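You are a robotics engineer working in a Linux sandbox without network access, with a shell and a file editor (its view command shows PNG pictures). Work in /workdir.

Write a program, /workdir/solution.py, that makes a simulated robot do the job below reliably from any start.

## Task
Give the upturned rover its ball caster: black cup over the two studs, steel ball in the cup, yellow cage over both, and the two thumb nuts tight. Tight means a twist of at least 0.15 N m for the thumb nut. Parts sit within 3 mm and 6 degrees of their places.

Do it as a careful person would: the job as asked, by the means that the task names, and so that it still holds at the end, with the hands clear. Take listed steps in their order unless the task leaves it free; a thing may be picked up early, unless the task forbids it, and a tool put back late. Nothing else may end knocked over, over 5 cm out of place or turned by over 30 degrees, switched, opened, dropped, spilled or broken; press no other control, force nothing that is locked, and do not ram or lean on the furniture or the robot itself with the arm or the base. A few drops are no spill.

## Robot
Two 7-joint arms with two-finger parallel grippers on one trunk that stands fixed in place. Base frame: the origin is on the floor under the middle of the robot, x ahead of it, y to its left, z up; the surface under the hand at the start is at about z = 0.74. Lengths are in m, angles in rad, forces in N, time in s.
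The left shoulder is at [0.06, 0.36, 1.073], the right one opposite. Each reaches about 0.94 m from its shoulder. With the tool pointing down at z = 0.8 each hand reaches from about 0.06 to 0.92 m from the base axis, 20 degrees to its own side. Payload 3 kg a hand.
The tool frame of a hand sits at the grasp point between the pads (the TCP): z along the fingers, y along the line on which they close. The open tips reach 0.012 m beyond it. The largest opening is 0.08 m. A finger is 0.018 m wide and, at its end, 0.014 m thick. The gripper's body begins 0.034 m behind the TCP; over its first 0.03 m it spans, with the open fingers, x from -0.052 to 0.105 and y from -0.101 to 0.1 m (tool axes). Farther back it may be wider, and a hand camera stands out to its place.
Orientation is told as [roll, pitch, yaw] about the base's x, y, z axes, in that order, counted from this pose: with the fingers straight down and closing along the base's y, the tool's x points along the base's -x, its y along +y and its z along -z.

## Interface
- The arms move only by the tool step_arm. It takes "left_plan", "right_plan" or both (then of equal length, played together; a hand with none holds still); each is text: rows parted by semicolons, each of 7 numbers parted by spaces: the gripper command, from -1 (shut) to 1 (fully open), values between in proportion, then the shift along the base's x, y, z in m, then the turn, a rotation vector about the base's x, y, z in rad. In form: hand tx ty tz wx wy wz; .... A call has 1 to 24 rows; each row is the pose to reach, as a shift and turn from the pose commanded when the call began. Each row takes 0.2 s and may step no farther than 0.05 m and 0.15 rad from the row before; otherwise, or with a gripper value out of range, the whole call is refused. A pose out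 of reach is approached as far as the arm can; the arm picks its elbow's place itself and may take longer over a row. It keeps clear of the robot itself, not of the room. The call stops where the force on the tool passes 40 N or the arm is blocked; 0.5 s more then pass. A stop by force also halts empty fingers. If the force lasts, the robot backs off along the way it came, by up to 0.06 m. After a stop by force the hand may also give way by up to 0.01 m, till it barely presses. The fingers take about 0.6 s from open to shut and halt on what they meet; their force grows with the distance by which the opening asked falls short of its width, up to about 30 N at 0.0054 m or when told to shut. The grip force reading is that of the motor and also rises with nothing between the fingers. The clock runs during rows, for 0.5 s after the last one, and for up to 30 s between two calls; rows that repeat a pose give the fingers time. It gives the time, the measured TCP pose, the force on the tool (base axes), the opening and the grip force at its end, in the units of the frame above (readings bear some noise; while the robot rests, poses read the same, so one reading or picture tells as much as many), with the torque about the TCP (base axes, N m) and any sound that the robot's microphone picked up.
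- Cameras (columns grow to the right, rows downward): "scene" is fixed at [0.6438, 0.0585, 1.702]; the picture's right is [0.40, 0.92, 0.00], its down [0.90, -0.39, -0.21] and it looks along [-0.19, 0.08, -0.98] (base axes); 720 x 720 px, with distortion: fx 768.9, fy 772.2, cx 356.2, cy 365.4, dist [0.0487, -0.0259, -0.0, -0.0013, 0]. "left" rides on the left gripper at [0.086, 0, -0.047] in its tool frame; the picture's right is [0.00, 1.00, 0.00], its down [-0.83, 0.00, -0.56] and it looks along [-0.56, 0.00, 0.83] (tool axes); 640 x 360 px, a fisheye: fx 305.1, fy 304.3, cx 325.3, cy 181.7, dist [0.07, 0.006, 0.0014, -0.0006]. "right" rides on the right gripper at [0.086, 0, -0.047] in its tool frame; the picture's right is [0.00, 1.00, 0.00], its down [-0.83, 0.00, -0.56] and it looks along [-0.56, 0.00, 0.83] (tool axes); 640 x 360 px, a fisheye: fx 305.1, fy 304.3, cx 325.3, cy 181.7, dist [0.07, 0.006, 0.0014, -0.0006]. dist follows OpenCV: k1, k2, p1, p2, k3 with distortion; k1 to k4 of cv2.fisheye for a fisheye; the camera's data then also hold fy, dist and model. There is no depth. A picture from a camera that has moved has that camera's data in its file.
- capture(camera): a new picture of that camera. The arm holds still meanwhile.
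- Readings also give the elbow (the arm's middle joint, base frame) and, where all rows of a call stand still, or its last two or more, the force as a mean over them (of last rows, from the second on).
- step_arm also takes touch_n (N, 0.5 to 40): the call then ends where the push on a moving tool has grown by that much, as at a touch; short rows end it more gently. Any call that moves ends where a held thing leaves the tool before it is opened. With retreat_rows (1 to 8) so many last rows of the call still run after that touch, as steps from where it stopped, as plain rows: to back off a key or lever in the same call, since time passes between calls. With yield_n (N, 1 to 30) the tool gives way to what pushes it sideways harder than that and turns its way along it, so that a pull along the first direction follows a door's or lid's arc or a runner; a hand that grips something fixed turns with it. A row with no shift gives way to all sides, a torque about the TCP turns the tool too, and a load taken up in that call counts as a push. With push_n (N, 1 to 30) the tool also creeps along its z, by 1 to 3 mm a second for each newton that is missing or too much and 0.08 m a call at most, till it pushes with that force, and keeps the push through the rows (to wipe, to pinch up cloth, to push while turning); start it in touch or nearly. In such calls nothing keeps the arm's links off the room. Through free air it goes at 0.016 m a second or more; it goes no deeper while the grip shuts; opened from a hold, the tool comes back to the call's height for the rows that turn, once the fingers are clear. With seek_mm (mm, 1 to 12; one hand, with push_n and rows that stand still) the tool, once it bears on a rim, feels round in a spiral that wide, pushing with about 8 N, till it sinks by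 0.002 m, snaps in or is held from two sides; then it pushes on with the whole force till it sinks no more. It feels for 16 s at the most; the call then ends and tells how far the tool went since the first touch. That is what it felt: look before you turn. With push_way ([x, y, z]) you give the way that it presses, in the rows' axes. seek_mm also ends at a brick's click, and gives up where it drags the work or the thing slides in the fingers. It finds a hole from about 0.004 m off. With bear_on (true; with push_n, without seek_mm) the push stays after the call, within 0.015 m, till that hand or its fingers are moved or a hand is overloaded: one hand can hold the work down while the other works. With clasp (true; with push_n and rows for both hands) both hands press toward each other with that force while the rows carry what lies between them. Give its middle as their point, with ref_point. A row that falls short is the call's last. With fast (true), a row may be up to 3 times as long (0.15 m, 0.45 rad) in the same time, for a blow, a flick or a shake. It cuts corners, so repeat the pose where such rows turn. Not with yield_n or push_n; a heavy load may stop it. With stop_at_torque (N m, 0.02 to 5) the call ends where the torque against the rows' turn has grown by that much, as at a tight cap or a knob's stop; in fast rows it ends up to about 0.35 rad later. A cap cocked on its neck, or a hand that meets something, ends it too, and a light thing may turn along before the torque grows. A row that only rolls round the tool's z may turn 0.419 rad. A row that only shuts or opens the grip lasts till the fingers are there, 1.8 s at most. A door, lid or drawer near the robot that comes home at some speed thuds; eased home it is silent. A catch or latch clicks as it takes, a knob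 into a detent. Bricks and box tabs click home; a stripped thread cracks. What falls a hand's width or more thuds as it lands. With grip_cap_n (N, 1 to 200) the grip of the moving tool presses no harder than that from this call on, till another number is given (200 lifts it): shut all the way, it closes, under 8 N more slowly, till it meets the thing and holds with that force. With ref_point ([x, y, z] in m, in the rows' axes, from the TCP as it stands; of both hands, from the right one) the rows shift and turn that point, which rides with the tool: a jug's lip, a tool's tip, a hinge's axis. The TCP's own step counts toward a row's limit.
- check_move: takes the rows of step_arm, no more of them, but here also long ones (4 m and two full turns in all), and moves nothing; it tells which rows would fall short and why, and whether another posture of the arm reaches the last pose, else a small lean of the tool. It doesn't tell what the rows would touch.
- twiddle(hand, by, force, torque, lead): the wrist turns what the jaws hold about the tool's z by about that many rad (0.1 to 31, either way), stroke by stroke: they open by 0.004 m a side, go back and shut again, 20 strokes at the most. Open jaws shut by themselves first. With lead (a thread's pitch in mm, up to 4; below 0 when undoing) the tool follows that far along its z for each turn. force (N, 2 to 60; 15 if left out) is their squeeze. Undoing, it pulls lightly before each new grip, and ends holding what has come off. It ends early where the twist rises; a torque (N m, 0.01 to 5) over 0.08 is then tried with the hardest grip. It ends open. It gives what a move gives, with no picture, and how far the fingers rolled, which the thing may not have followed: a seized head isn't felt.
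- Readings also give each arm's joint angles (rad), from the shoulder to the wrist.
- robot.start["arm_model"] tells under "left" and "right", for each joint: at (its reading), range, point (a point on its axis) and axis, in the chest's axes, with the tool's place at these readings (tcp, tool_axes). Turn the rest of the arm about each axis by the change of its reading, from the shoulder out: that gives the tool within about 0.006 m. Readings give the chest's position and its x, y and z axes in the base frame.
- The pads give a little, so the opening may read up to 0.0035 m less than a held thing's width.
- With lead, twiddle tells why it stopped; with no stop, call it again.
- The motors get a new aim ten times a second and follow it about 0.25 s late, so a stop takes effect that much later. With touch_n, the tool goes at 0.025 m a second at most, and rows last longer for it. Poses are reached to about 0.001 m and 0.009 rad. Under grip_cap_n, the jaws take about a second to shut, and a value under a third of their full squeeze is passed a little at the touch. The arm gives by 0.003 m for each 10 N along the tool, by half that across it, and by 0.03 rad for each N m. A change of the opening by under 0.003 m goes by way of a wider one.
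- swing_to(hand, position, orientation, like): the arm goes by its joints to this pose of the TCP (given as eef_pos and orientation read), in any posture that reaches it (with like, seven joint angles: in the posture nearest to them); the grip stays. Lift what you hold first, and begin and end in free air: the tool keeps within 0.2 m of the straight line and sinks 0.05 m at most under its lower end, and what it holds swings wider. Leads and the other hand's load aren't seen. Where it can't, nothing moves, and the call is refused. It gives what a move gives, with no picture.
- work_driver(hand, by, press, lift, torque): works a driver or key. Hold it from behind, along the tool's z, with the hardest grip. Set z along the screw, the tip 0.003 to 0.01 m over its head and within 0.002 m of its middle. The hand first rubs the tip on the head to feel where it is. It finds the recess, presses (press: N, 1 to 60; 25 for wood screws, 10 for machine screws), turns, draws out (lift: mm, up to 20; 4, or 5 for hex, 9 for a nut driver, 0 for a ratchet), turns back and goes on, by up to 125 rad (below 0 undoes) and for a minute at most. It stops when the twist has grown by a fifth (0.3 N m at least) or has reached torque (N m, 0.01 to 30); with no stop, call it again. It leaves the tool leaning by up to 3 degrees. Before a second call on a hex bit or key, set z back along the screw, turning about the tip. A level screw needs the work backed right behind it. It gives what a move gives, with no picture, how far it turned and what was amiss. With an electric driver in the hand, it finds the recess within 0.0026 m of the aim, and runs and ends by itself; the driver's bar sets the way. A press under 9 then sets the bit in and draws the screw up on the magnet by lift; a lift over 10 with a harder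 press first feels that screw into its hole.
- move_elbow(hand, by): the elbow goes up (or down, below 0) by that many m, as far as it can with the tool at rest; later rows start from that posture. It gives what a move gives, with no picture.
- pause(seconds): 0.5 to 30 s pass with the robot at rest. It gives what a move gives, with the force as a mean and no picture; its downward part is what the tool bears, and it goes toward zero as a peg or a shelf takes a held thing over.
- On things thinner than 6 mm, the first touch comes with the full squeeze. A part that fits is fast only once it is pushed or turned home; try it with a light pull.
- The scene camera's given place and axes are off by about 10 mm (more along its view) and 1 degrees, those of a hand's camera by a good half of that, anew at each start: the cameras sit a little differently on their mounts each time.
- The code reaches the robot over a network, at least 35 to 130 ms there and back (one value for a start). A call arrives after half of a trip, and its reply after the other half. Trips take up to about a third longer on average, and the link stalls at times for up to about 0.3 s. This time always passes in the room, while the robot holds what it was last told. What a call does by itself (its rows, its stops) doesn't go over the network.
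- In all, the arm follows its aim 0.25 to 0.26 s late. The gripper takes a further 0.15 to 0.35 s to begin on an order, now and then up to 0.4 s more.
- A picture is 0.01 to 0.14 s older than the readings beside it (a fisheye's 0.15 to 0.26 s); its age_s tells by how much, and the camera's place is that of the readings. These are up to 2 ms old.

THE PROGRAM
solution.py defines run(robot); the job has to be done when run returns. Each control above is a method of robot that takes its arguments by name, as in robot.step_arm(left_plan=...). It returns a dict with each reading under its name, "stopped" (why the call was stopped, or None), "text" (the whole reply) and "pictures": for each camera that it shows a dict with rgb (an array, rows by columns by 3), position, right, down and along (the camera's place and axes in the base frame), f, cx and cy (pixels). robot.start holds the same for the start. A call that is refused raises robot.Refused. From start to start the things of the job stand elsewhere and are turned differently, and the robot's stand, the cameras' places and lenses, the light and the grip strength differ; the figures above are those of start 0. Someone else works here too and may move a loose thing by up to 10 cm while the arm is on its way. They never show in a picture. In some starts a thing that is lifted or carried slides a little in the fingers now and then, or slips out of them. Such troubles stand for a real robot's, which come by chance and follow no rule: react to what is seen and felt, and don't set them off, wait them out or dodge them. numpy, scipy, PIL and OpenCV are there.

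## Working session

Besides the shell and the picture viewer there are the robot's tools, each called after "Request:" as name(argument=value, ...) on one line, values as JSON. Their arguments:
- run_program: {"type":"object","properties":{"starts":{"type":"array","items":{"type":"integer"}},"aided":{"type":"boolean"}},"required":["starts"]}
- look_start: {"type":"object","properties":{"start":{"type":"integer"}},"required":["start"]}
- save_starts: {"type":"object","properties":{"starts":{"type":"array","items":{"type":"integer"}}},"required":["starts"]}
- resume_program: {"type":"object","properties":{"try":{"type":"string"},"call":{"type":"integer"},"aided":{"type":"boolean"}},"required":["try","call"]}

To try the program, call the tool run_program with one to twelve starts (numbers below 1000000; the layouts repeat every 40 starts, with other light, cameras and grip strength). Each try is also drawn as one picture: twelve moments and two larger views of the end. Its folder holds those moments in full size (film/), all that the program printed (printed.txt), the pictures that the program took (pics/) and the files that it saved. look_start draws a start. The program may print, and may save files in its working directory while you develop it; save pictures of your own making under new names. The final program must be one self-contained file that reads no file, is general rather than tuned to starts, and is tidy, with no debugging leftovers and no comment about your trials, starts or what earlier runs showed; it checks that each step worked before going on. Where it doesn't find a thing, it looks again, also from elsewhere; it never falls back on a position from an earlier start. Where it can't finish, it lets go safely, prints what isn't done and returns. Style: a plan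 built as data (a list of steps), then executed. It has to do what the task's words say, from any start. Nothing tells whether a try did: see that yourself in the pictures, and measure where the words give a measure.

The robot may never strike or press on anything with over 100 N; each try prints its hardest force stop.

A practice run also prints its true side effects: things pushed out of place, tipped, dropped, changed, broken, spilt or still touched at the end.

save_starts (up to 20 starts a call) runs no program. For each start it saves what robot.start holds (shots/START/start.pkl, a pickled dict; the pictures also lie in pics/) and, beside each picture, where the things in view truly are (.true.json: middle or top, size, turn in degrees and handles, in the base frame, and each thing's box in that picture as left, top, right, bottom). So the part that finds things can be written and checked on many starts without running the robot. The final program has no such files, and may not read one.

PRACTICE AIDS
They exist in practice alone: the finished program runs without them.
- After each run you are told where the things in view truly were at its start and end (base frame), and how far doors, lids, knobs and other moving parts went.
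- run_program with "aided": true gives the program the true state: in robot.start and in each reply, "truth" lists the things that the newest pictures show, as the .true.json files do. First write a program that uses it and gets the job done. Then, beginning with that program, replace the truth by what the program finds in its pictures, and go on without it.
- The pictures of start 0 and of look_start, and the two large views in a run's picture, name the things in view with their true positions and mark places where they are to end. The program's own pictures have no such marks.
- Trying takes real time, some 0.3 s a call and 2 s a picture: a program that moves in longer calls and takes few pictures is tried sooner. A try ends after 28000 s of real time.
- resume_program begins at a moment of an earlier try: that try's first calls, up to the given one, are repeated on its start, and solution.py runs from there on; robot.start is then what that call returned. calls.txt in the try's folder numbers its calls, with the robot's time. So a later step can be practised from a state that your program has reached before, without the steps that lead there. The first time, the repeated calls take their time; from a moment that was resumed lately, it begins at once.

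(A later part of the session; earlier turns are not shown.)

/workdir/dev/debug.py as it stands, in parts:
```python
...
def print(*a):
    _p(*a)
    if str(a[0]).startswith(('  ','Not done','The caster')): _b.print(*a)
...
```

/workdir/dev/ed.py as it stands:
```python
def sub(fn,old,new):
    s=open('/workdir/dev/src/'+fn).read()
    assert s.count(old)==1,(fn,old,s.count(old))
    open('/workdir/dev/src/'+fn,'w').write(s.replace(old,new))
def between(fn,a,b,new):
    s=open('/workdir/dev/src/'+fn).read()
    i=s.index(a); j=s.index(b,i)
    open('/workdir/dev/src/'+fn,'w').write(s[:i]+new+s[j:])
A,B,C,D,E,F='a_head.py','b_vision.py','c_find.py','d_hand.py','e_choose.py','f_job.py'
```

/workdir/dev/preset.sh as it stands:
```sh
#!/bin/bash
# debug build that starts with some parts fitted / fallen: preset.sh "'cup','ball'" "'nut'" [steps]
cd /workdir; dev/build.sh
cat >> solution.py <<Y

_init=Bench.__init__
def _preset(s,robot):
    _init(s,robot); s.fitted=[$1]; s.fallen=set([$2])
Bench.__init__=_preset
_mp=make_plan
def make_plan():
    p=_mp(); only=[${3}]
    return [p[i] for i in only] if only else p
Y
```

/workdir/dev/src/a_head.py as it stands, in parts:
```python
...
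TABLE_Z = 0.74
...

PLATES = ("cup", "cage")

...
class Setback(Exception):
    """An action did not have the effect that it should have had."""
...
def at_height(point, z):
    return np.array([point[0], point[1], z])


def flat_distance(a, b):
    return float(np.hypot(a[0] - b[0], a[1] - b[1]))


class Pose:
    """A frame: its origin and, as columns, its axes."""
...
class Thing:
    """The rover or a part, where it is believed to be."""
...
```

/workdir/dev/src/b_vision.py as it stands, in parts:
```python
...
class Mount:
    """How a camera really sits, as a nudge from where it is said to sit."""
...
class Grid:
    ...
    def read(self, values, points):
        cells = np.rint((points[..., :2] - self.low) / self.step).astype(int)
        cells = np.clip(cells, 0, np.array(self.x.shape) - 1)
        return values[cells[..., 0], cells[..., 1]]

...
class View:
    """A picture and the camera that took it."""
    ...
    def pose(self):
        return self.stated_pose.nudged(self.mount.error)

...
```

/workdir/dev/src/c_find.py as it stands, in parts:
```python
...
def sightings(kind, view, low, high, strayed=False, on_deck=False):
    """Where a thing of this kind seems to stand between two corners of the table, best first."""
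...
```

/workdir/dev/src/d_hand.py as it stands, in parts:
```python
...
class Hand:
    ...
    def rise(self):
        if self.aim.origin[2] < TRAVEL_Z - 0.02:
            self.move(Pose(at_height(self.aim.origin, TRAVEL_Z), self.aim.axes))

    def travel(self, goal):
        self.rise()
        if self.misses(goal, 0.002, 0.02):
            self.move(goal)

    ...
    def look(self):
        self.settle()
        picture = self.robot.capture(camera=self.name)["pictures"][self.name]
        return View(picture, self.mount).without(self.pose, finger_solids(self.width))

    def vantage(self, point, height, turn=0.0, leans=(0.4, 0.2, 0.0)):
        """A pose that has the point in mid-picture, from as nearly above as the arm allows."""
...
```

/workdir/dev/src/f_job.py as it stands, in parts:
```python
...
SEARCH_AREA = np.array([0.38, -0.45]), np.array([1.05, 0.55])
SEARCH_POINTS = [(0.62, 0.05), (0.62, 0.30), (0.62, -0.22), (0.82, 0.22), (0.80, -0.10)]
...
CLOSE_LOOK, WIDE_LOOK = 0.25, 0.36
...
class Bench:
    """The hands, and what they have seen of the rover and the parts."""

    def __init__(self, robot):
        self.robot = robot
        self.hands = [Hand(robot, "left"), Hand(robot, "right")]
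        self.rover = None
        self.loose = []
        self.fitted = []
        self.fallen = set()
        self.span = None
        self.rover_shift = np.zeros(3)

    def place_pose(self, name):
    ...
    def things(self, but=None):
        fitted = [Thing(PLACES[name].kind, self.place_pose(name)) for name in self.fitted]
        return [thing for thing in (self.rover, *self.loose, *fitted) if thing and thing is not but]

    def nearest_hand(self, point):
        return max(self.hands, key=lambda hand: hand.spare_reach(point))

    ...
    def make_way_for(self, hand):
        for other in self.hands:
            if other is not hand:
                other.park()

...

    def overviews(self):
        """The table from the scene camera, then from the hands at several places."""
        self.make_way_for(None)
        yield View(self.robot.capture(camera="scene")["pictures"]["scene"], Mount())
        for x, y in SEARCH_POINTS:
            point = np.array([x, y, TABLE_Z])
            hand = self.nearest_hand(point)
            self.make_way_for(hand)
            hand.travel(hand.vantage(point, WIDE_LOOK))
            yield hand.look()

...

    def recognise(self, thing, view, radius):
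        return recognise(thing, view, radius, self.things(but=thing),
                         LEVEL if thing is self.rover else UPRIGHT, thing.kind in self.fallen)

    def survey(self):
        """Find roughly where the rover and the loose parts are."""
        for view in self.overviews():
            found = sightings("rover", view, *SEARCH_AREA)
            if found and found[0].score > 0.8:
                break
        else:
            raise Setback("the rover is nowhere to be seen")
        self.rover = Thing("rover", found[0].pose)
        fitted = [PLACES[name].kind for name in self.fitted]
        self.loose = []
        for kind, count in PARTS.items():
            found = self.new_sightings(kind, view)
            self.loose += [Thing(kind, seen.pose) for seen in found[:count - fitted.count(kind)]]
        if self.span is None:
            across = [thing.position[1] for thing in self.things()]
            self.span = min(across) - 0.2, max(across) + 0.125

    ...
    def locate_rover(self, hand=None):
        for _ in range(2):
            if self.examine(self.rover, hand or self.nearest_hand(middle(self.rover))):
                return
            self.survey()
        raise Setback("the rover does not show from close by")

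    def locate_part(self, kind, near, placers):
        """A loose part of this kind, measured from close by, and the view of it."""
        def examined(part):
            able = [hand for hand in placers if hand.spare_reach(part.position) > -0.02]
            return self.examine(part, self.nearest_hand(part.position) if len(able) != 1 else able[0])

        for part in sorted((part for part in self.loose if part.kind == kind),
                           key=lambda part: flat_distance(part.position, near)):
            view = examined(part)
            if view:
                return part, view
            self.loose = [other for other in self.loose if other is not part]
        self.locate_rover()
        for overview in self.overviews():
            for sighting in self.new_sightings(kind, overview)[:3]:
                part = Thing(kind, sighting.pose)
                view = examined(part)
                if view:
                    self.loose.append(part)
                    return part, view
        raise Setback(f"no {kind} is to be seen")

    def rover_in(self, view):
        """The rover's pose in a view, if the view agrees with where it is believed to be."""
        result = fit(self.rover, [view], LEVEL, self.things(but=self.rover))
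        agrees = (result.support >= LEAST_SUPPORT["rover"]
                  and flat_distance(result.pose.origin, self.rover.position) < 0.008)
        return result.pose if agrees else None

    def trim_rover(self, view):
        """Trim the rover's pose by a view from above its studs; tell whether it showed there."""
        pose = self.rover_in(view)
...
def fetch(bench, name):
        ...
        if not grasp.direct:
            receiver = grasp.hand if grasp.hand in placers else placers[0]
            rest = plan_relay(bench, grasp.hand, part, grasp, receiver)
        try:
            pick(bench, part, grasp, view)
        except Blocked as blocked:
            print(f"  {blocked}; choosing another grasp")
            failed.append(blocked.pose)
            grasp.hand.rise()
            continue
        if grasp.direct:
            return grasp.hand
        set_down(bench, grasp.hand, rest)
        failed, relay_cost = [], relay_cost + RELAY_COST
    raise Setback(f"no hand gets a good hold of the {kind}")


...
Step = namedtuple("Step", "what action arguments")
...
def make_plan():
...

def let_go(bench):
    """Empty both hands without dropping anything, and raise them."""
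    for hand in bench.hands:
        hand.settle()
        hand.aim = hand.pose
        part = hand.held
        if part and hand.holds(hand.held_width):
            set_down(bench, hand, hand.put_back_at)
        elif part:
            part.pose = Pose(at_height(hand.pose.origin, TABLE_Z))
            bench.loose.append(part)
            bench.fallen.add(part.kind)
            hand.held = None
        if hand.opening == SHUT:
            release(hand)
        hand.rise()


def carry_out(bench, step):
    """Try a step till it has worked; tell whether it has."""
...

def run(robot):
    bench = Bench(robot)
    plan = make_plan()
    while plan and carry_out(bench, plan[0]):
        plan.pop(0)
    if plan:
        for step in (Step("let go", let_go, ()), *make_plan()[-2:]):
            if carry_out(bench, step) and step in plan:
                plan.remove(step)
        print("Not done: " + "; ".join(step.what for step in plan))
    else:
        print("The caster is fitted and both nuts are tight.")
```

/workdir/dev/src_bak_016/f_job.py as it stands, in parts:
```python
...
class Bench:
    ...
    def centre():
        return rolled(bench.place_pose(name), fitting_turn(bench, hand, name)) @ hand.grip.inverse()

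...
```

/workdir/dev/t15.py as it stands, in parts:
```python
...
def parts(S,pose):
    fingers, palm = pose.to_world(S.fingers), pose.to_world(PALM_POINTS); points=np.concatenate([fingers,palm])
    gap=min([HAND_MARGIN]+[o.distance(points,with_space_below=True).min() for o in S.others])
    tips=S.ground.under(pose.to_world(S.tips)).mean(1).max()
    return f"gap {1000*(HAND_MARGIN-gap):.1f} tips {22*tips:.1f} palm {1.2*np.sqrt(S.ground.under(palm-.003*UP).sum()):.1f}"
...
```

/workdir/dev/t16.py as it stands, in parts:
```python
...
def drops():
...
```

```bash
cd /workdir/dev; sed -i 's/fallen/strayed/g' src/f_job.py preset.sh; python3 - <<'X'
from ed import *
sub(F,'''        self.strayed = set()
''','''        self.strayed = {}
        self.mirages = []
''')
sub(F,'''in set(PLATES) - self.strayed]''','''in PLATES - self.strayed.keys()]''')
sub(A,'PLATES = ("cup", "cage")','PLATES = {"cup", "cage"}')
between(F,'    def overviews(self):','    def recognise(self','''    def overviews(self, first_at=None):
        """The table from the scene camera, then from the hands at several places."""
        self.make_way_for(None)
        yield View(self.robot.capture(camera="scene")["pictures"]["scene"], Mount())
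        for spot in SEARCH_POINTS if first_at is None else [first_at, *SEARCH_POINTS]:
            point = at_height(spot, TABLE_Z)
            hand = self.nearest_hand(point)
            self.make_way_for(hand)
            hand.travel(hand.vantage(point, WIDE_LOOK))
            yield hand.look()

    def new_sightings(self, kind, view):
        return new_sightings(kind, view, *SEARCH_AREA, self.things() + self.mirages,
                             kind in self.strayed)

''')
between(F,'''        self.locate_rover()
        for overview in self.overviews():''','    def rover_in(','''        self.locate_rover()
        for overview in self.overviews(self.strayed.get(kind)):
            for sighting in self.new_sightings(kind, overview)[:3]:
                part = Thing(kind, sighting.pose)
                view = examined(part)
                if view:
                    self.loose.append(part)
                    return part, view
        self.strayed.setdefault(kind, near)
        self.mirages = []
        raise Setback(f"no {kind} is to be seen")

    def doubt(self, part):
        """A stray part that cannot be taken may be something else; look at the rest first."""
        if part.kind in self.strayed and part in self.loose:
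            self.loose.remove(part)
            self.mirages.append(part)

''')
sub(F,'''            grasp.hand.rise()
            continue
''','''            grasp.hand.rise()
            continue
        except Setback:
            bench.doubt(part)
            raise
''')
sub(F,'''        bench.strayed.add(kind)
''','''        bench.strayed[kind] = hand.pose.origin
''')
sub(F,'''        bench.strayed.add("nut")
''','''        bench.strayed["nut"] = centre.origin
''')
sub(F,'''            part.pose = Pose(at_height(hand.pose.origin, TABLE_Z))
            bench.loose.append(part)
            bench.strayed.add(part.kind)
            hand.held = None
''','''            bench.strayed[part.kind], hand.held = hand.pose.origin, None
''')
sub(F,'''    """The hands, and what they have seen of the rover and the parts."""
''','''    """The hands, and what they have seen of the rover and the parts.

    A kind of part has strayed once one was lost; the place where that happened is kept.
    """
''')
X
sed -i 's/s.strayed=set(\[$2\])/s.strayed={k:np.array([.65,0,.8]) for k in [$2]}/' preset.sh; ./preset.sh "" "'cup','cage','nut','ball'" "0,1"; grep -n "_note\|_getframe" debug.py | head -5
```

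```text
1928 solution.py
35:    _note(thing,views,spread,others,kw,r,_sys._getframe(1).f_code.co_name,_sys._getframe(2).f_code.co_name); return r
36:def _note(thing,views,spread,others,kw,r,who,who2):
62:    _note(thing,views,spread,others,{},r,_sys._getframe(1).f_code.co_name,_sys._getframe(2).f_code.co_name); return r
```

Request:
resume_program(try="016_start17", call=182, aided=true)

```text
start 17: the program crashed; ended at 1050 s after 381 calls; force stops 0; side effects: none; picture: runs/018_start17/film.png
truly, at the start (base frame, m): upturned rover middle [0.691, -0.193, 0.787], turned -76.0 degrees; caster cup middle [0.714, 0.279, 0.757], turned -93.0 degrees; steel ball middle [0.596, 0.189, 0.758], turned 175.0 degrees; caster cage middle [0.624, 0.284, 0.763], turned -93.0 degrees; thumb nut middle [0.642, 0.062, 0.746], turned -101.0 degrees; thumb nut middle [0.716, -0.003, 0.746], turned -158.0 degrees; caster parts board middle [0.664, 0.242, 0.745], turned -93.0 degrees; nine-hole beam middle [0.86, -0.31, 0.745], turned -28.0 degrees; forty-tooth gear middle [0.88, 0.129, 0.747], turned -126.0 degrees; fifteen-hole beam middle [0.878, 0.284, 0.749], turned -88.0 degrees; twenty-four-tooth gear middle [0.88, 0.07, 0.747], turned -50.0 degrees; eject button middle [0.841, 0.521, 1.014], slid to -0.0 (shut 0.0, open 0.002); thirty-six-tooth gear middle [0.89, -0.39, 0.743], turned -90.0 degrees; model wheel middle [0.894, -0.15, 0.755], turned -58.0 degrees; gears tray middle [0.91, 0.07, 0.76], turned -90.0 degrees; eleven-hole beam middle [0.906, 0.29, 0.749], turned -91.0 degrees
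truly, at the end (base frame, m): upturned rover middle [0.691, -0.193, 0.787], turned -76.0 degrees; caster cup middle [0.631, -0.064, 0.776], turned 115.0 degrees; steel ball middle [0.596, 0.189, 0.758], turned 175.0 degrees; caster cage middle [0.676, -0.202, 0.808], turned 111.0 degrees; thumb nut middle [0.642, 0.062, 0.746], turned -101.0 degrees; thumb nut middle [0.65, -0.239, 0.796], turned -139.0 degrees; model wheel middle [0.894, -0.15, 0.755], turned -58.0 degrees; wheels tray middle [0.92, -0.15, 0.76], turned -90.0 degrees; thirty-six-tooth gear middle [0.88, 0.011, 0.747], turned -78.0 degrees; nine-hole beam middle [0.86, -0.31, 0.745], turned -28.0 degrees; model wheel middle [0.946, -0.09, 0.755], turned -52.0 degrees; model wheel middle [0.946, -0.21, 0.755], turned -62.0 degrees; twenty-four-tooth gear middle [0.88, 0.07, 0.747], turned -50.0 degrees; gears tray middle [0.91, 0.07, 0.76], turned -90.0 degrees; thirty-six-tooth gear middle [0.89, -0.39, 0.743], turned -90.0 degrees; forty-tooth gear middle [0.94, 0.07, 0.747], turned -95.0 degrees
truly, parts that move: eject button slides from 0 (shut) to 2 (open) mm: -0 at the start, -0 to -0 on the way, -0 at the end; main mouse second button slides from 0 (shut) to 1 (open) mm: -0 at the start, -0 to -0 on the way, -0 at the end; tower power button slides from 0 (shut) to 2 (open) mm: -0 at the start, -0 to -0 on the way, -0 at the end; top drawer slides from 0 (shut) to 380 (open) mm: 0 at the start, 0 to 0 on the way, 0 at the end; main mouse wheel turns from 0 (shut) to 360 (open) degrees: -0 at the start, -0 to -0 on the way, -0 at the end; disc tray slides from 0 (shut) to 140 (open) mm: 0 at the start, 0 to 0 on the way, 0 at the end
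  the rover is nowhere to be seen
  the rover is nowhere to be seen
  the rover is nowhere to be seen
  the rover is nowhere to be seen
  the rover is nowhere to be seen
  the rover is nowhere to be seen
  the rover is nowhere to be seen
  the rover is nowhere to be seen
  the rover is nowhere to be seen
  the rover is nowhere to be seen
  the rover is nowhere to be seen
  the rover is nowhere to be seen
  the rover is nowhere to be seen
  the rover is nowhere to be seen
  the rover is nowhere to be seen
  the rover is nowhere to be seen
Traceback (most recent call last):
  File "solution.py", line 1926, in run
    try: _run(_spy)
         ~~~~^^^^^^
  File "solution.py", line 1840, in run
    if carry_out(bench, step) and step in plan:
       ~~~~~~~~~^^^^^^^^^^^^^
  File "solution.py", line 1920, in carry_out
    _p(f'== #{_spy.n} t={_spy.t}'); return _co(bench,step)
                                           ~~~^^^^^^^^^^^^
  File "solution.py", line 1826, in carry_out
    step.action(bench, *step.arguments)
    ~~~~~~~~~~~^^^^^^^^^^^^^^^^^^^^^^^^
  File "solution.py", line 1655, in install
    draw_rover_near(bench)
    ~~~~~~~~~~~~~~~^^^^^^^
  File "solution.py", line 1529, in draw_rover_near
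    if all(bench.hands_for(name) for name in PLACES):
       ~~~^^^^^^^^^^^^^^^^^^^^^^^^^^^^^^^^^^^^^^^^^^
  File "solution.py", line 1529, in <genexpr>
    if all(bench.hands_for(name) for name in PLACES):
           ~~~~~~~~~~~~~~~^^^^^^
  File "solution.py", line 1167, in hands_for
    point = self.place_pose(name).origin + HOLDS[PLACES[name].kind].height * UP
            ~~~~~~~~~~~~~~~^^^^^^
  File "solution.py", line 1157, in place_pose
    return self.rover.pose @ Pose(PLACES[name].origin)
           ^^^^^^^^^^^^^^^
AttributeError: 'NoneType' object has no attribute 'pose'
```

```bash
cd /workdir/dev; python3 - <<'X'
from ed import *
sub(F,'''            if found and found[0].score > 0.8:''','''            if found and found[0].score > (0.6 if self.strayed else 0.8):''')
between(F,'def make_plan():','def let_go','''def make_plan():
    return [
        Step("find the rover and the parts", find_things, ()),
        Step("put the cup over the studs", install, ("cup",)),
        Step("put the ball in the cup", install, ("ball",)),
        Step("put the cage over both", install, ("cage",)),
        Step("put the first nut on its stud", install, ("first nut",)),
        Step("tighten the first nut", tighten, ("first nut",)),
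        Step("put the second nut on its stud", install, ("second nut",)),
        Step("tighten the second nut", tighten, ("second nut",)),
    ]


def make_ending():
    """What is done in any case, also when the job could not be finished."""
    return [
        Step("let go", let_go, ()),
        Step("leave the rover where it stood", put_rover_back, ()),
        Step("take the hands away", clear_hands, ()),
    ]


''')
s=open('src/'+F).read(); i=s.index('def run(robot):')
open('src/'+F,'w').write(s[:i]+'''def run(robot):
    bench = Bench(robot)
    left_to_do = make_plan()
    while left_to_do and carry_out(bench, left_to_do[0]):
        left_to_do.pop(0)
    left_to_do += [step for step in make_ending() if not carry_out(bench, step)]
    if left_to_do:
        print("Not done: " + "; ".join(step.what for step in left_to_do))
    else:
        print("The caster is fitted and both nuts are tight.")
''')
X
python3 - <<'X'
from t16 import *
for run,n,kind,tr,v,rover,sc in drops():
    if n>120 and kind!='nut': print(run[9:],n,[(round(s.score,2),round(flat_distance(s.pose.origin,rover.position),2)) for s in sightings('rover',sc,*SEARCH_AREA)],end='; ')
X
./preset.sh "" "'cup','cage','nut','ball'" "0,1"
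```

```text
1 189 [(1.05, 0.02), (0.53, 0.31)]; 1 210 [(1.05, 0.02), (0.53, 0.31)]; 1 229 [(1.05, 0.02), (0.53, 0.31)]; 1 248 [(1.05, 0.02), (0.56, 0.13), (0.53, 0.31)]; 1 266 [(1.05, 0.02), (0.56, 0.13), (0.53, 0.31)]; 10 192 [(1.04, 0.02)]; 10 210 [(0.92, 0.02)]; 10 250 [(0.92, 0.02)]; 16 168 [(1.09, 0.02), (0.56, 0.14)]; 16 187 [(1.09, 0.02), (0.56, 0.14)]; 17 126 [(1.11, 0.02), (0.52, 0.32)]; 17 144 [(0.78, 0.03), (0.52, 0.21)]; 17 182 [(0.78, 0.03), (0.52, 0.21)]; 17 201 [(0.78, 0.03), (0.52, 0.21)]; 18 124 [(1.02, 0.01), (0.52, 0.2)]; 18 145 [(1.02, 0.01), (0.52, 0.2)]; 18 166 [(1.02, 0.01), (0.52, 0.2)]; 18 243 [(1.04, 0.01), (0.52, 0.2)]; 18 262 [(1.04, 0.01), (0.52, 0.2)]; 3 212 [(1.07, 0.02)]; 3 245 [(1.07, 0.02)]; 3 263 [(1.07, 0.02)]; 3 281 [(1.07, 0.02)]; 8 159 [(1.09, 0.03), (0.55, 0.38)]; 8 180 [(1.09, 0.03), (0.55, 0.38), (0.51, 0.13)]; 8 234 [(1.09, 0.03), (0.55, 0.38), (0.51, 0.12)]; 8 252 [(1.09, 0.03), (0.55, 0.38)]; 8 320 [(0.71, 0.04), (0.55, 0.46)]; 8 340 [(0.71, 0.04), (0.55, 0.46)]; 8 380 [(0.71, 0.05), (0.54, 0.46)]; 1933 solution.py
```

Request:
resume_program(try="016_start0", call=91, aided=true)

```text
start 0: the program ran to its end; ended at 274 s after 76 calls; force stops 0; side effects: caster nut0 on the floor; picture: runs/019_start0/film.png
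truly, at the start (base frame, m): upturned rover middle [0.606, 0.011, 0.787], turned -80.0 degrees; caster cup middle [0.638, 0.35, 0.757], turned -90.0 degrees; steel ball middle [0.719, 0.167, 0.753], turned -4.0 degrees; caster cage middle [0.548, 0.35, 0.763], turned -90.0 degrees; thumb nut middle [0.483, 0.36, 0.746], turned -106.0 degrees; thumb nut middle [0.524, 0.154, 0.746], turned -86.0 degrees; caster parts board middle [0.59, 0.31, 0.745], turned -90.0 degrees; model wheel middle [0.794, -0.05, 0.755], turned -58.0 degrees; nine-hole beam middle [0.76, -0.21, 0.745], turned -28.0 degrees; wheels tray middle [0.82, -0.05, 0.76], turned -90.0 degrees; model wheel middle [0.846, -0.11, 0.755], turned -62.0 degrees
truly, at the end (base frame, m): upturned rover middle [0.606, 0.011, 0.787], turned -80.0 degrees; caster cup middle [0.55, 0.0, 0.802], turned -80.0 degrees; steel ball middle [0.719, 0.167, 0.753], turned -4.0 degrees; caster cage middle [0.541, 0.246, 0.77], turned -87.0 degrees; thumb nut middle [0.573, 0.207, 0.751], turned 86.0 degrees; caster parts board middle [0.59, 0.31, 0.745], turned -90.0 degrees
truly, parts that move: main mouse second button slides from 0 (shut) to 1 (open) mm: -0 at the start, -0 to -0 on the way, -0 at the end
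The caster is fitted and both nuts are tight.
```

```bash
cd /workdir && cat dev/build.sh && dev/build.sh && wc -l solution.py dev/src/*.py && ls
```

```text
#!/bin/bash
cd /workdir
cat dev/src/*.py > solution.py
[ "$1" = final ] || cat dev/debug.py >> solution.py
python3 -c "import ast;ast.parse(open('solution.py').read())" && wc -l solution.py
1933 solution.py
  1933 solution.py
   216 dev/src/a_head.py
   321 dev/src/b_vision.py
   259 dev/src/c_find.py
   169 dev/src/d_hand.py
   147 dev/src/e_choose.py
   737 dev/src/f_job.py
  3782 total
dev
pics
runs
shots
solution.py
start0
```

```bash
cd /workdir && cat dev/src/a_head.py dev/src/b_vision.py
```

```text
"""Fit the ball caster to the upturned rover.

The cameras survey the table, models of the parts are fitted to the edges in close views,
and every approach is guarded by touch.  The job is a list of steps (see make_plan); each
step checks its own result and is tried again when it fails.
"""
import copy
from collections import namedtuple

import cv2
import numpy as np
from scipy.spatial.transform import Rotation

# ---------------------------------------------------------------- measures (m, rad, N)

TABLE_Z = 0.74
BOARD_HEIGHT = 0.005

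# The rover's frame lies on its deck midway between the studs; x runs through both studs
# and y toward the motors.
DECK_HEIGHT, DECK_THICKNESS = 0.050, 0.007
DECK_HALF_WIDTH, DECK_FRONT, DECK_BACK = 0.071, -0.0297, 0.1322
STUD_X, STUD_RADIUS, STUD_HEIGHT = 0.052, 0.0029, 0.024
MOTOR_X, MOTOR_Y, MOTOR_HALF_X, MOTOR_HALF_Y, MOTOR_HEIGHT = 0.046, 0.1043, 0.0209, 0.0202, 0.0215
WHEEL_X, WHEEL_HALF_WIDTH, WHEEL_RADIUS, WHEEL_TOP = 0.088, 0.010, 0.038, 0.045

# Cup, cage and nut have their frames in the middle of their undersides, the ball at its foot.
PLATE_HALF_LENGTH, PLATE_HALF_WIDTH, PLATE_THICKNESS = 0.0657, 0.0207, 0.0061
HOLE_RADIUS = 0.0036
Boss = namedtuple("Boss", "radius bore top")
BOSS = {"cup": Boss(0.0149, 0.0094, 0.024), "cage": Boss(0.0192, 0.0112, 0.036)}
NUT_RADIUS, NUT_BORE, NUT_HEIGHT = 0.0125, 0.0034, 0.013
BALL_RADIUS = 0.0125

PLATES = {"cup", "cage"}

SHOULDER = {"left": np.array([0.06, 0.36, 1.073]), "right": np.array([0.06, -0.36, 1.073])}
FULL_OPENING, FINGERTIP = 0.08, 0.012
UP = np.array([0.0, 0.0, 1.0])
YAWS = np.arange(24) * np.pi / 12


class Setback(Exception):
    """An action did not have the effect that it should have had."""


class Blocked(Setback):
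    """A hand met something on its way to this pose."""

    def __init__(self, message, pose):
        super().__init__(message)
        self.pose = pose


class WrongWayUp(Setback):
    """A nut slides down its stud without taking the thread."""


# ---------------------------------------------------------------- geometry

def rotation(vector):
    return Rotation.from_rotvec(vector).as_matrix()


def rotation_vector(matrix):
    return Rotation.from_matrix(matrix).as_rotvec()


def heading(angle):
    return np.stack([np.cos(angle), np.sin(angle), np.zeros_like(angle)], axis=-1)


def bearing(vector):
    return float(np.arctan2(vector[1], vector[0]))


def wrap(angle, period=2 * np.pi):
    return (angle + period / 2) % period - period / 2


def ramp(values, low, high):
    return np.clip((values - low) / (high - low), 0.0, 1.0)


def at_height(point, z):
    return np.array([point[0], point[1], z])


def flat_distance(a, b):
    return float(np.hypot(a[0] - b[0], a[1] - b[1]))


class Pose:
    """A frame: its origin and, as columns, its axes."""

    def __init__(self, origin, axes=None):
        self.origin = np.array(origin, float)
        self.axes = np.eye(3) if axes is None else axes

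    @staticmethod
    def turned(origin, yaw, lean=0.0):
        """A frame turned about the vertical and then leant about its own y."""
        return Pose(origin, rotation(yaw * UP) @ rotation([0.0, lean, 0.0]))

    def __matmul__(self, other):
        return Pose(self.to_world(other.origin), self.axes @ other.axes)

    def inverse(self):
        return Pose(-self.axes.T @ self.origin, self.axes.T)

    def to_world(self, points):
        return np.asarray(points) @ self.axes.T + self.origin

    def to_local(self, points):
        return (np.asarray(points) - self.origin) @ self.axes

    def nudged(self, change):
        """The frame shifted by change[:3] and turned by change[3:], in its own axes."""
        return self @ Pose(change[:3], rotation(change[3:]))

    def shifted(self, shift):
        return Pose(self.origin + shift, self.axes)

    @property
    def yaw(self):
        return bearing(self.axes[:, 0])

    @property
    def slant(self):
        return float(np.arccos(np.clip(self.axes[2, 2], -1.0, 1.0)))


def rolled(pose, angle):
    return pose @ Pose.turned(np.zeros(3), angle)


# ---------------------------------------------------------------- shapes

Solid = namedtuple("Solid", "x y half_x half_y bottom top is_round")


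def box(x, y, half_x, half_y, bottom, top):
    return Solid(x, y, half_x, half_y, bottom, top, False)


def cylinder(x, y, radius, bottom, top):
    return Solid(x, y, radius, radius, bottom, top, True)


def sideways_distance(solid, x, y):
    """How far points lie outside the solid as seen from above (below 0: inside)."""
    if solid.is_round:
        return np.hypot(x - solid.x, y - solid.y) - solid.half_x
    return np.maximum(abs(x - solid.x) - solid.half_x, abs(y - solid.y) - solid.half_y)


def solid_points(solid, spacing):
    """A lattice of points that fills a box or covers a cylinder's side."""
    spans = [(solid.x - solid.half_x, solid.x + solid.half_x),
             (solid.y - solid.half_y, solid.y + solid.half_y), (solid.bottom, solid.top)]
    ticks = [np.linspace(low, high, int((high - low) / spacing) + 2) for low, high in spans]
    if solid.is_round:
        rim = solid.half_x * heading(np.arange(16) * np.pi / 8) + (solid.x, solid.y, 0.0)
        return np.concatenate([rim + z * UP for z in ticks[2]])
    return np.stack(np.meshgrid(*ticks), axis=-1).reshape(-1, 3)


DECK = box(0.0, (DECK_FRONT + DECK_BACK) / 2, DECK_HALF_WIDTH, (DECK_BACK - DECK_FRONT) / 2,
           -DECK_THICKNESS, 0.0)
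STUDS = [cylinder(side * STUD_X, 0.0, STUD_RADIUS, 0.0, STUD_HEIGHT) for side in (-1, 1)]
MOTORS = [box(side * MOTOR_X, MOTOR_Y, MOTOR_HALF_X, MOTOR_HALF_Y, 0.0, MOTOR_HEIGHT)
          for side in (-1, 1)]
WHEELS = [box(side * WHEEL_X, MOTOR_Y, WHEEL_HALF_WIDTH, WHEEL_RADIUS,
              WHEEL_TOP - 2 * WHEEL_RADIUS, WHEEL_TOP) for side in (-1, 1)]
PLATE = box(0.0, 0.0, PLATE_HALF_LENGTH, PLATE_HALF_WIDTH, 0.0, PLATE_THICKNESS)
SOLIDS = {
    "rover": [DECK, *STUDS, *MOTORS, *WHEELS],
    "cup": [PLATE, cylinder(0.0, 0.0, BOSS["cup"].radius, PLATE_THICKNESS, BOSS["cup"].top)],
    "cage": [PLATE, cylinder(0.0, 0.0, BOSS["cage"].radius, PLATE_THICKNESS, BOSS["cage"].top)],
    "nut": [cylinder(0.0, 0.0, NUT_RADIUS, 0.0, NUT_HEIGHT)],
    "ball": [cylinder(0.0, 0.0, BALL_RADIUS, 0.0, 2 * BALL_RADIUS)],
}

# A hand's frame is at its grasp point; with the fingers down, z is up, the fingers close
# along y and the camera is on the side of -x.  The palm is a cross of body and camera mount.
PALM = [box(0.0, 0.0, 0.03, 0.101, 0.034, 0.064), box(-0.0265, 0.0, 0.0785, 0.027, 0.034, 0.064)]


def finger_solids(opening):
    return [box(0.0, side * (opening + thickness) / 2, 0.009, thickness / 2, bottom, top)
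            for side in (-1, 1)
            for thickness, bottom, top in ((0.016, -FINGERTIP, 0.006), (0.024, 0.006, 0.034))]


class Thing:
    """The rover or a part, where it is believed to be."""

    def __init__(self, kind, pose):
        self.kind = kind
        self.pose = pose

    @property
    def position(self):
        return self.pose.origin

    def distance(self, points, with_space_below=False):
        """How far points lie outside the thing, or outside it and all that it covers."""
        x, y, z = np.moveaxis(self.pose.to_local(points), -1, 0)
        distances = []
        for solid in SOLIDS[self.kind]:
            above = z - solid.top
            upright = above if with_space_below else np.maximum(above, solid.bottom - z)
            distances.append(np.maximum(sideways_distance(solid, x, y), upright))
        return np.min(distances, axis=0)


# ---------------------------------------------------------------- pictures

class Mount:
    """How a camera really sits, as a nudge from where it is said to sit."""

    def __init__(self):
        self.error = np.zeros(6)
        self.calibrated = False


class Grid:
    """Square cells over the table; rows run along x and columns along y."""

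    def __init__(self, low, high, step):
        self.low, self.step = np.array(low[:2]), step
        ticks = [np.arange(low[axis], high[axis] + step / 2, step) for axis in (0, 1)]
        self.x, self.y = np.meshgrid(*ticks, indexing="ij")

    @staticmethod
    def around(centre, radius, step):
        return Grid(centre - radius, centre + radius, step)

    def points(self, z):
        return np.stack([self.x, self.y, np.full_like(self.x, z)], axis=-1)

    def read(self, values, points):
        cells = np.rint((points[..., :2] - self.low) / self.step).astype(int)
        cells = np.clip(cells, 0, np.array(self.x.shape) - 1)
        return values[cells[..., 0], cells[..., 1]]

    def disc(self, radius):
        size = 2 * int(round(radius / self.step)) + 1
        return cv2.getStructuringElement(cv2.MORPH_ELLIPSE, (size, size))


class View:
    """A picture and the camera that took it."""

    def __init__(self, picture, mount):
        self.rgb = np.asarray(picture["rgb"], np.float32)
        self.lens = picture
        self.mount = mount
        self.stated_pose = Pose(picture["position"], np.column_stack(
            [picture["right"], picture["down"], picture["along"]]))
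        self.usable = np.zeros(self.rgb.shape[:2], np.uint8)
        self.usable[3:-3, 3:-3] = 1

    @property
    def pose(self):
        return self.stated_pose.nudged(self.mount.error)

    def project(self, points, pose=None):
        x, y, z = np.moveaxis((pose or self.pose).to_local(points), -1, 0)
        off_axis = np.hypot(x, y) + 1e-12
        angle = np.arctan2(off_axis, z)
        k = self.lens["dist"]
        if self.lens["model"] == "fisheye":
            angle = np.minimum(angle, 1.5)
            radius = angle * np.polyval([k[3], k[2], k[1], k[0], 1.0], angle ** 2)
        else:
            slope = np.tan(np.minimum(angle, 0.9))
            radius = slope * np.polyval([k[4], k[1], k[0], 1.0], slope ** 2)
        return np.stack([self.lens["cx"] + self.lens["f"] * radius * x / off_axis,
                         self.lens["cy"] + self.lens["fy"] * radius * y / off_axis], axis=-1)

    def colours(self, pixels):
        pixels = pixels.astype(np.float32)
        return cv2.remap(self.rgb, pixels[..., 0], pixels[..., 1], cv2.INTER_CUBIC,
                         borderMode=cv2.BORDER_REPLICATE).clip(0, 255)

    def shows(self, pixels):
        cells = np.clip(np.rint(pixels).astype(int), 0, np.array(self.usable.shape[::-1]) - 1)
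        return self.usable[cells[..., 1], cells[..., 0]] > 0

    def without(self, pose, solids):
        """The same view, less the part of the picture that these solids cover."""
        view = copy.copy(self)
        view.usable = self.usable.copy()
        for solid in solids:
            pixels = self.project(pose.to_world(solid_points(solid, 0.02)))
            hull = cv2.convexHull(np.rint(pixels).astype(np.int32))
            cv2.fillConvexPoly(view.usable, hull, 0)
            cv2.polylines(view.usable, [hull], True, 0, 5 if self.mount.calibrated else 40)
        return view

    def from_above(self, grid, z):
        """The picture laid onto a level grid, and which cells it shows."""
        pixels = self.project(grid.points(z))
        return self.colours(pixels), self.shows(pixels)


# ---------------------------------------------------------------- outlines

# An outline runs anticlockwise as the camera sees it.  Its cue weighs red, green and blue so
# that the inside exceeds the outside; with no cue any contrast will do.
Outline = namedtuple("Outline", "points tangents cues")
BLUE, YELLOW = np.array([-1.0, -0.3, 0.3]), np.array([0.6, 0.4, -1.0])
DARK, ANY = np.array([-0.15, -0.25, -0.6]), np.zeros(3)
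EDGE_SPACING = 0.002


def outline(points, tangents, cue):
    return Outline(points, np.broadcast_to(tangents, points.shape),
                   np.broadcast_to(cue, points.shape))


def line(start, end, cue, trim):
    start, end = np.array(start), np.array(end)
    length = np.linalg.norm(end - start)
    tangent = (end - start) / length
    along = np.linspace(trim, length - trim, max(2, int((length - 2 * trim) / EDGE_SPACING)))
    return outline(start + along[:, None] * tangent, tangent, cue)


def arc(centre, radius, cue, start=0.0, end=2 * np.pi):
    count = max(2, int((end - start) * max(radius / EDGE_SPACING * 1.3, 3.0)))
    angles = start + (np.arange(count) + 0.5) / count * (end - start)
    return outline(centre + radius * heading(angles), heading(angles + np.pi / 2), cue)


def box_outlines(solid, eye, cue, trim, with_creases=False):
    """The box's silhouette and, if asked for, the top edges of the sides that face the eye."""
    signs = np.array([(1, -1), (1, 1), (-1, 1), (-1, -1)])
    corners = signs * (solid.half_x, solid.half_y) + (solid.x, solid.y)
    outlines = []
    for side, (start, end) in enumerate(zip(corners, np.roll(corners, -1, axis=0))):
        facing = (eye[:2] - start) @ heading(side * np.pi / 2)[:2] / (eye[2] - solid.top)
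        z = solid.bottom if facing > 0 else solid.top
        outlines.append(line([*start, z], [*end, z], cue, trim))
        if with_creases and facing > 0.6:
            outlines.append(line([*start, solid.top], [*end, solid.top], ANY, trim))
    return outlines


def cylinder_outlines(solid, eye, cue, trim):
    """The far rim, the two flanks and the near foot."""
    foot, top = (np.array([solid.x, solid.y, z]) for z in (solid.bottom, solid.top))
    radius, toward, span = solid.half_x, bearing(eye - foot), flat_distance(eye, foot)
    if span <= radius:
        return [arc(top, radius, cue)]
    half = np.arccos(radius / span)
    right, left = radius * heading(toward + half), radius * heading(toward - half)
    return [arc(top, radius, cue, toward + half, toward - half + 2 * np.pi),
            line(foot + right, top + right, cue, trim), line(top + left, foot + left, cue, trim),
            arc(foot, radius, cue, toward - half, toward + half)]


def outlines_of(kind, eye):
    """The edges of a thing as seen from the eye, all in the thing's own frame."""
    if kind == "rover":
        parts = box_outlines(DECK, eye, BLUE, 0.004)
        for stud in STUDS:
            parts += cylinder_outlines(stud, eye, ANY, 0.002)[1:3]
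        for motor in MOTORS:
            parts += box_outlines(motor, eye, ANY, 0.008)
    elif kind == "nut":
        parts = cylinder_outlines(SOLIDS[kind][0], eye, YELLOW, 0.002)
        parts.append(arc(NUT_HEIGHT * UP, NUT_BORE, -YELLOW + 2 * DARK))
    else:
        cue = DARK if kind == "cup" else YELLOW
        parts = box_outlines(PLATE, eye, cue, 0.003, with_creases=True)
        parts += cylinder_outlines(SOLIDS[kind][1], eye, ANY, 0.002)[:3]
        parts.append(arc(BOSS[kind].top * UP, BOSS[kind].bore, ANY))
        parts += [arc(np.array([stud.x, 0.0, PLATE_THICKNESS]), HOLE_RADIUS, ANY)
                  for stud in STUDS]
    return Outline(*(np.concatenate(column) for column in zip(*parts)))


# ---------------------------------------------------------------- fitting models to edges

Edges = namedtuple("Edges", "view points pixels normals expected")
Fit = namedtuple("Fit", "pose support")
FAINTEST_EDGE = 0.05

# How far a fit may expect to move a thing along and about its own axes.
HELD_STILL = 1e-6
LEVEL = np.array([0.02, 0.02, HELD_STILL, HELD_STILL, HELD_STILL, 0.2])
UPRIGHT = np.array([0.02, 0.02, 0.002, HELD_STILL, HELD_STILL, 0.2])
LYING = np.array([0.01, 0.01, 0.0005, 0.02, 0.02, 0.2])
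FREE = np.array([0.01, 0.01, 0.005, 0.02, 0.02, 0.2])
TUMBLED = np.array([0.01, 0.01, 0.01, 0.1, 0.1, 0.2])
MOUNT_SPREAD = np.array([0.006, 0.006, 0.006, 0.012, 0.012, 0.012])


def in_sight(points, eye, things):
    """Which points are hidden from the eye by none of the things."""
    steps = np.geomspace(0.002, 0.14, 36)
    rays = (eye - points) / np.linalg.norm(eye - points, axis=1, keepdims=True)
    path = points[:, None] + steps[:, None] * rays[:, None]
    seen = np.ones(len(points), bool)
    for thing in things:
        seen &= (thing.distance(path) > 0.02 * steps - 0.0004).all(axis=1)
    return seen


def find_edges(thing, view, others, reach):
    """The strongest edge within reach (pixels) across each visible point of the outlines."""
    eye = view.pose.origin
    model = outlines_of(thing.kind, thing.pose.to_local(eye))
    points = thing.pose.to_world(model.points)
    pixels = view.project(points)
    tangents = view.project(thing.pose.to_world(model.points + 1e-4 * model.tangents)) - pixels
    stride = np.linalg.norm(tangents, axis=1, keepdims=True) + 1e-12
    tangents /= stride
    normals = np.column_stack([-tangents[:, 1], tangents[:, 0]])
    cued = model.cues.any(axis=1)
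    visible = view.shows(pixels) & in_sight(points, eye, [thing, *others]) & (stride[:, 0] > 0.03)
    if reach > 3 and cued.any():
        visible &= cued

    offsets = np.arange(-reach - 1.0, reach + 1.1, 0.25)
    across = pixels[:, None] + offsets[:, None] * normals[:, None]
    profiles = np.mean([view.colours(across + side * tangents[:, None]) for side in (-1, 0, 1)], 0)
    steps = profiles[:, :-6] - profiles[:, 6:]
    offsets = offsets[3:-3]
    strength = np.where(cued[:, None], (steps * model.cues[:, None]).sum(axis=2),
                        np.sqrt((steps ** 2).mean(axis=2)))
    strength /= profiles.mean(axis=(1, 2))[:, None] + 30.0

    rows = np.arange(len(points))
    best = np.clip(strength.argmax(axis=1), 1, len(offsets) - 2)
    before, peak, after = (strength[rows, best + k] for k in (-1, 0, 1))
    found = visible & (peak > FAINTEST_EDGE) & (peak >= before) & (peak >= after)
    offset = offsets[best] + 0.125 * (before - after) / np.minimum(before - 2 * peak + after, -1e-9)
    return Edges(view, model.points[found], (pixels + offset[:, None] * normals)[found],
                 normals[found], int(visible.sum()))


def fit(thing, views, spread, others=(), reaches=(9, 6, 3, 2, 2), apparent=None):
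    """Move a thing's model onto the edges in the views, and tell how much of it the last shows.

    Given where the thing appears to be in each view, their common mount is corrected too.
    """
    mount, calibrate = views[0].mount, apparent is not None
    others = [other for other in others if flat_distance(other.position, thing.position) < 0.25]
    spread = np.concatenate([spread, MOUNT_SPREAD]) if calibrate else spread
    state = np.concatenate([np.zeros(6), mount.error]) if calibrate else np.zeros(6)

    def misfit(state):
        pose = thing.pose.nudged(state[:6])
        gaps = []
        for seen in edges:
            camera = seen.view.stated_pose.nudged(state[6:]) if calibrate else None
            pixels = seen.view.project(pose.to_world(seen.points), camera)
            gaps.append(((pixels - seen.pixels) * seen.normals).sum(axis=1))
        return np.concatenate(gaps)

    for reach in reaches:
        guesses, apparent = apparent or [thing.pose.nudged(state[:6])] * len(views), None
        edges = [find_edges(Thing(thing.kind, guess), view, others, reach)
                 for guess, view in zip(guesses, views)]
        gaps = misfit(state)
        slopes = np.column_stack([(misfit(state + nudge) - gaps) / 1e-6
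                                  for nudge in 1e-6 * np.eye(len(state))])
        change = np.zeros_like(state)
        for scale in np.geomspace(reach, max(0.6, reach / 5), 8):
            weighted = slopes.T / (1 + ((gaps + slopes @ change) / scale) ** 2)
            change = -np.linalg.solve(weighted @ slopes + np.diag(spread ** -2.0),
                                      weighted @ gaps + state / spread ** 2)
        state = state + change
        if calibrate:
            mount.error = state[6:]

    agreeing = abs(misfit(state)[sum(len(seen.points) for seen in edges[:-1]):]) < 1.0
    return Fit(thing.pose.nudged(state[:6]), float(agreeing.sum() / max(edges[-1].expected, 24)))


def close_fit(thing, views, spread, others=()):
    """Fit a thing that is seen from so near that its creases may be taken for its outline."""
    first = fit(thing, views, spread, others, reaches=(12, 8, 5, 3, 2, 2))
    nearby = [Thing(thing.kind, first.pose @ Pose(0.001 * heading(angle)))
              for angle in np.arange(4) * np.pi / 2]
    return max([first] + [fit(guess, views, spread, others, reaches=(3, 2, 2)) for guess in nearby],
               key=lambda result: result.support)


def ball_likeness(view, centres):
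    """A ball has a faint rim; it mirrors calm ground below its horizon and lamps above it."""
    toward = view.pose.origin - centres.mean(axis=0)
    pixel = np.linalg.norm(toward) / view.lens["f"]
    toward /= np.linalg.norm(toward)
    across = np.cross(toward, [1.0, 1.0, 0.0])
    across /= np.linalg.norm(across)
    axes = np.array([across, np.cross(toward, across), toward])

    def shade(offsets):
        return np.log(view.colours(view.project(centres[:, None] + offsets)) + 12.0)

    rim = heading(np.arange(40) * np.pi / 20) @ axes
    inside, outside, beyond = (shade((BALL_RADIUS + k * pixel) * rim) for k in (-1, 1, 3))
    edge = abs(outside - inside).mean(axis=2) - abs(beyond - outside).mean(axis=2)

    disc = np.mgrid[-8:9, -8:9].reshape(2, -1).T / 8.0
    disc = disc[np.linalg.norm(disc, axis=1) < 0.97]
    facing = np.sqrt(1 - (disc ** 2).sum(axis=1))
    normals = np.column_stack([disc, facing]) @ axes
    rise = 2 * facing * normals[:, 2] - toward[2]
    ground, room = rise < -0.1, rise > 0.05
    mirrored = shade(BALL_RADIUS * normals)
    mirrored -= np.median(mirrored[:, ground], axis=1, keepdims=True)
    odd, bright = ramp(abs(mirrored).max(axis=2), 0.1, 0.3), ramp(mirrored.min(axis=2), 0.15, 0.5)
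    return (np.clip(edge / 0.1, -1, 1).mean(axis=1) + (0.27 * odd + 0.4 * bright)[:, room].mean(1)
            - (0.18 * odd + 1.5 * bright)[:, ground].mean(axis=1))


def fit_ball(ball, views):
    """Find the ball near its believed place in each view, and cross the lines of sight."""
    centre = ball.position + BALL_RADIUS * UP
    centres = Grid.around(centre, 0.01, 0.0006).points(centre[2]).reshape(-1, 3)
    rises = np.linspace(-0.008, 0.008, 33)
    tracks, supports = [], []
    for view in views:
        likeness = ball_likeness(view, centres)
        ray = centres[likeness.argmax()] - view.pose.origin
        tracks.append(view.pose.origin + ray + np.outer(rises / ray[2], ray) - BALL_RADIUS * UP)
        supports.append(likeness.max())
    costs = np.var(tracks, axis=0).sum(axis=1) / 0.0006 ** 2 + (rises / 0.005) ** 2
    foot = tracks[-1][np.where(tracks[-1][:, 2] > TABLE_Z - 0.0003, costs, np.inf).argmin()]
    return Fit(Pose(foot, ball.pose.axes), float(min(supports)))
```

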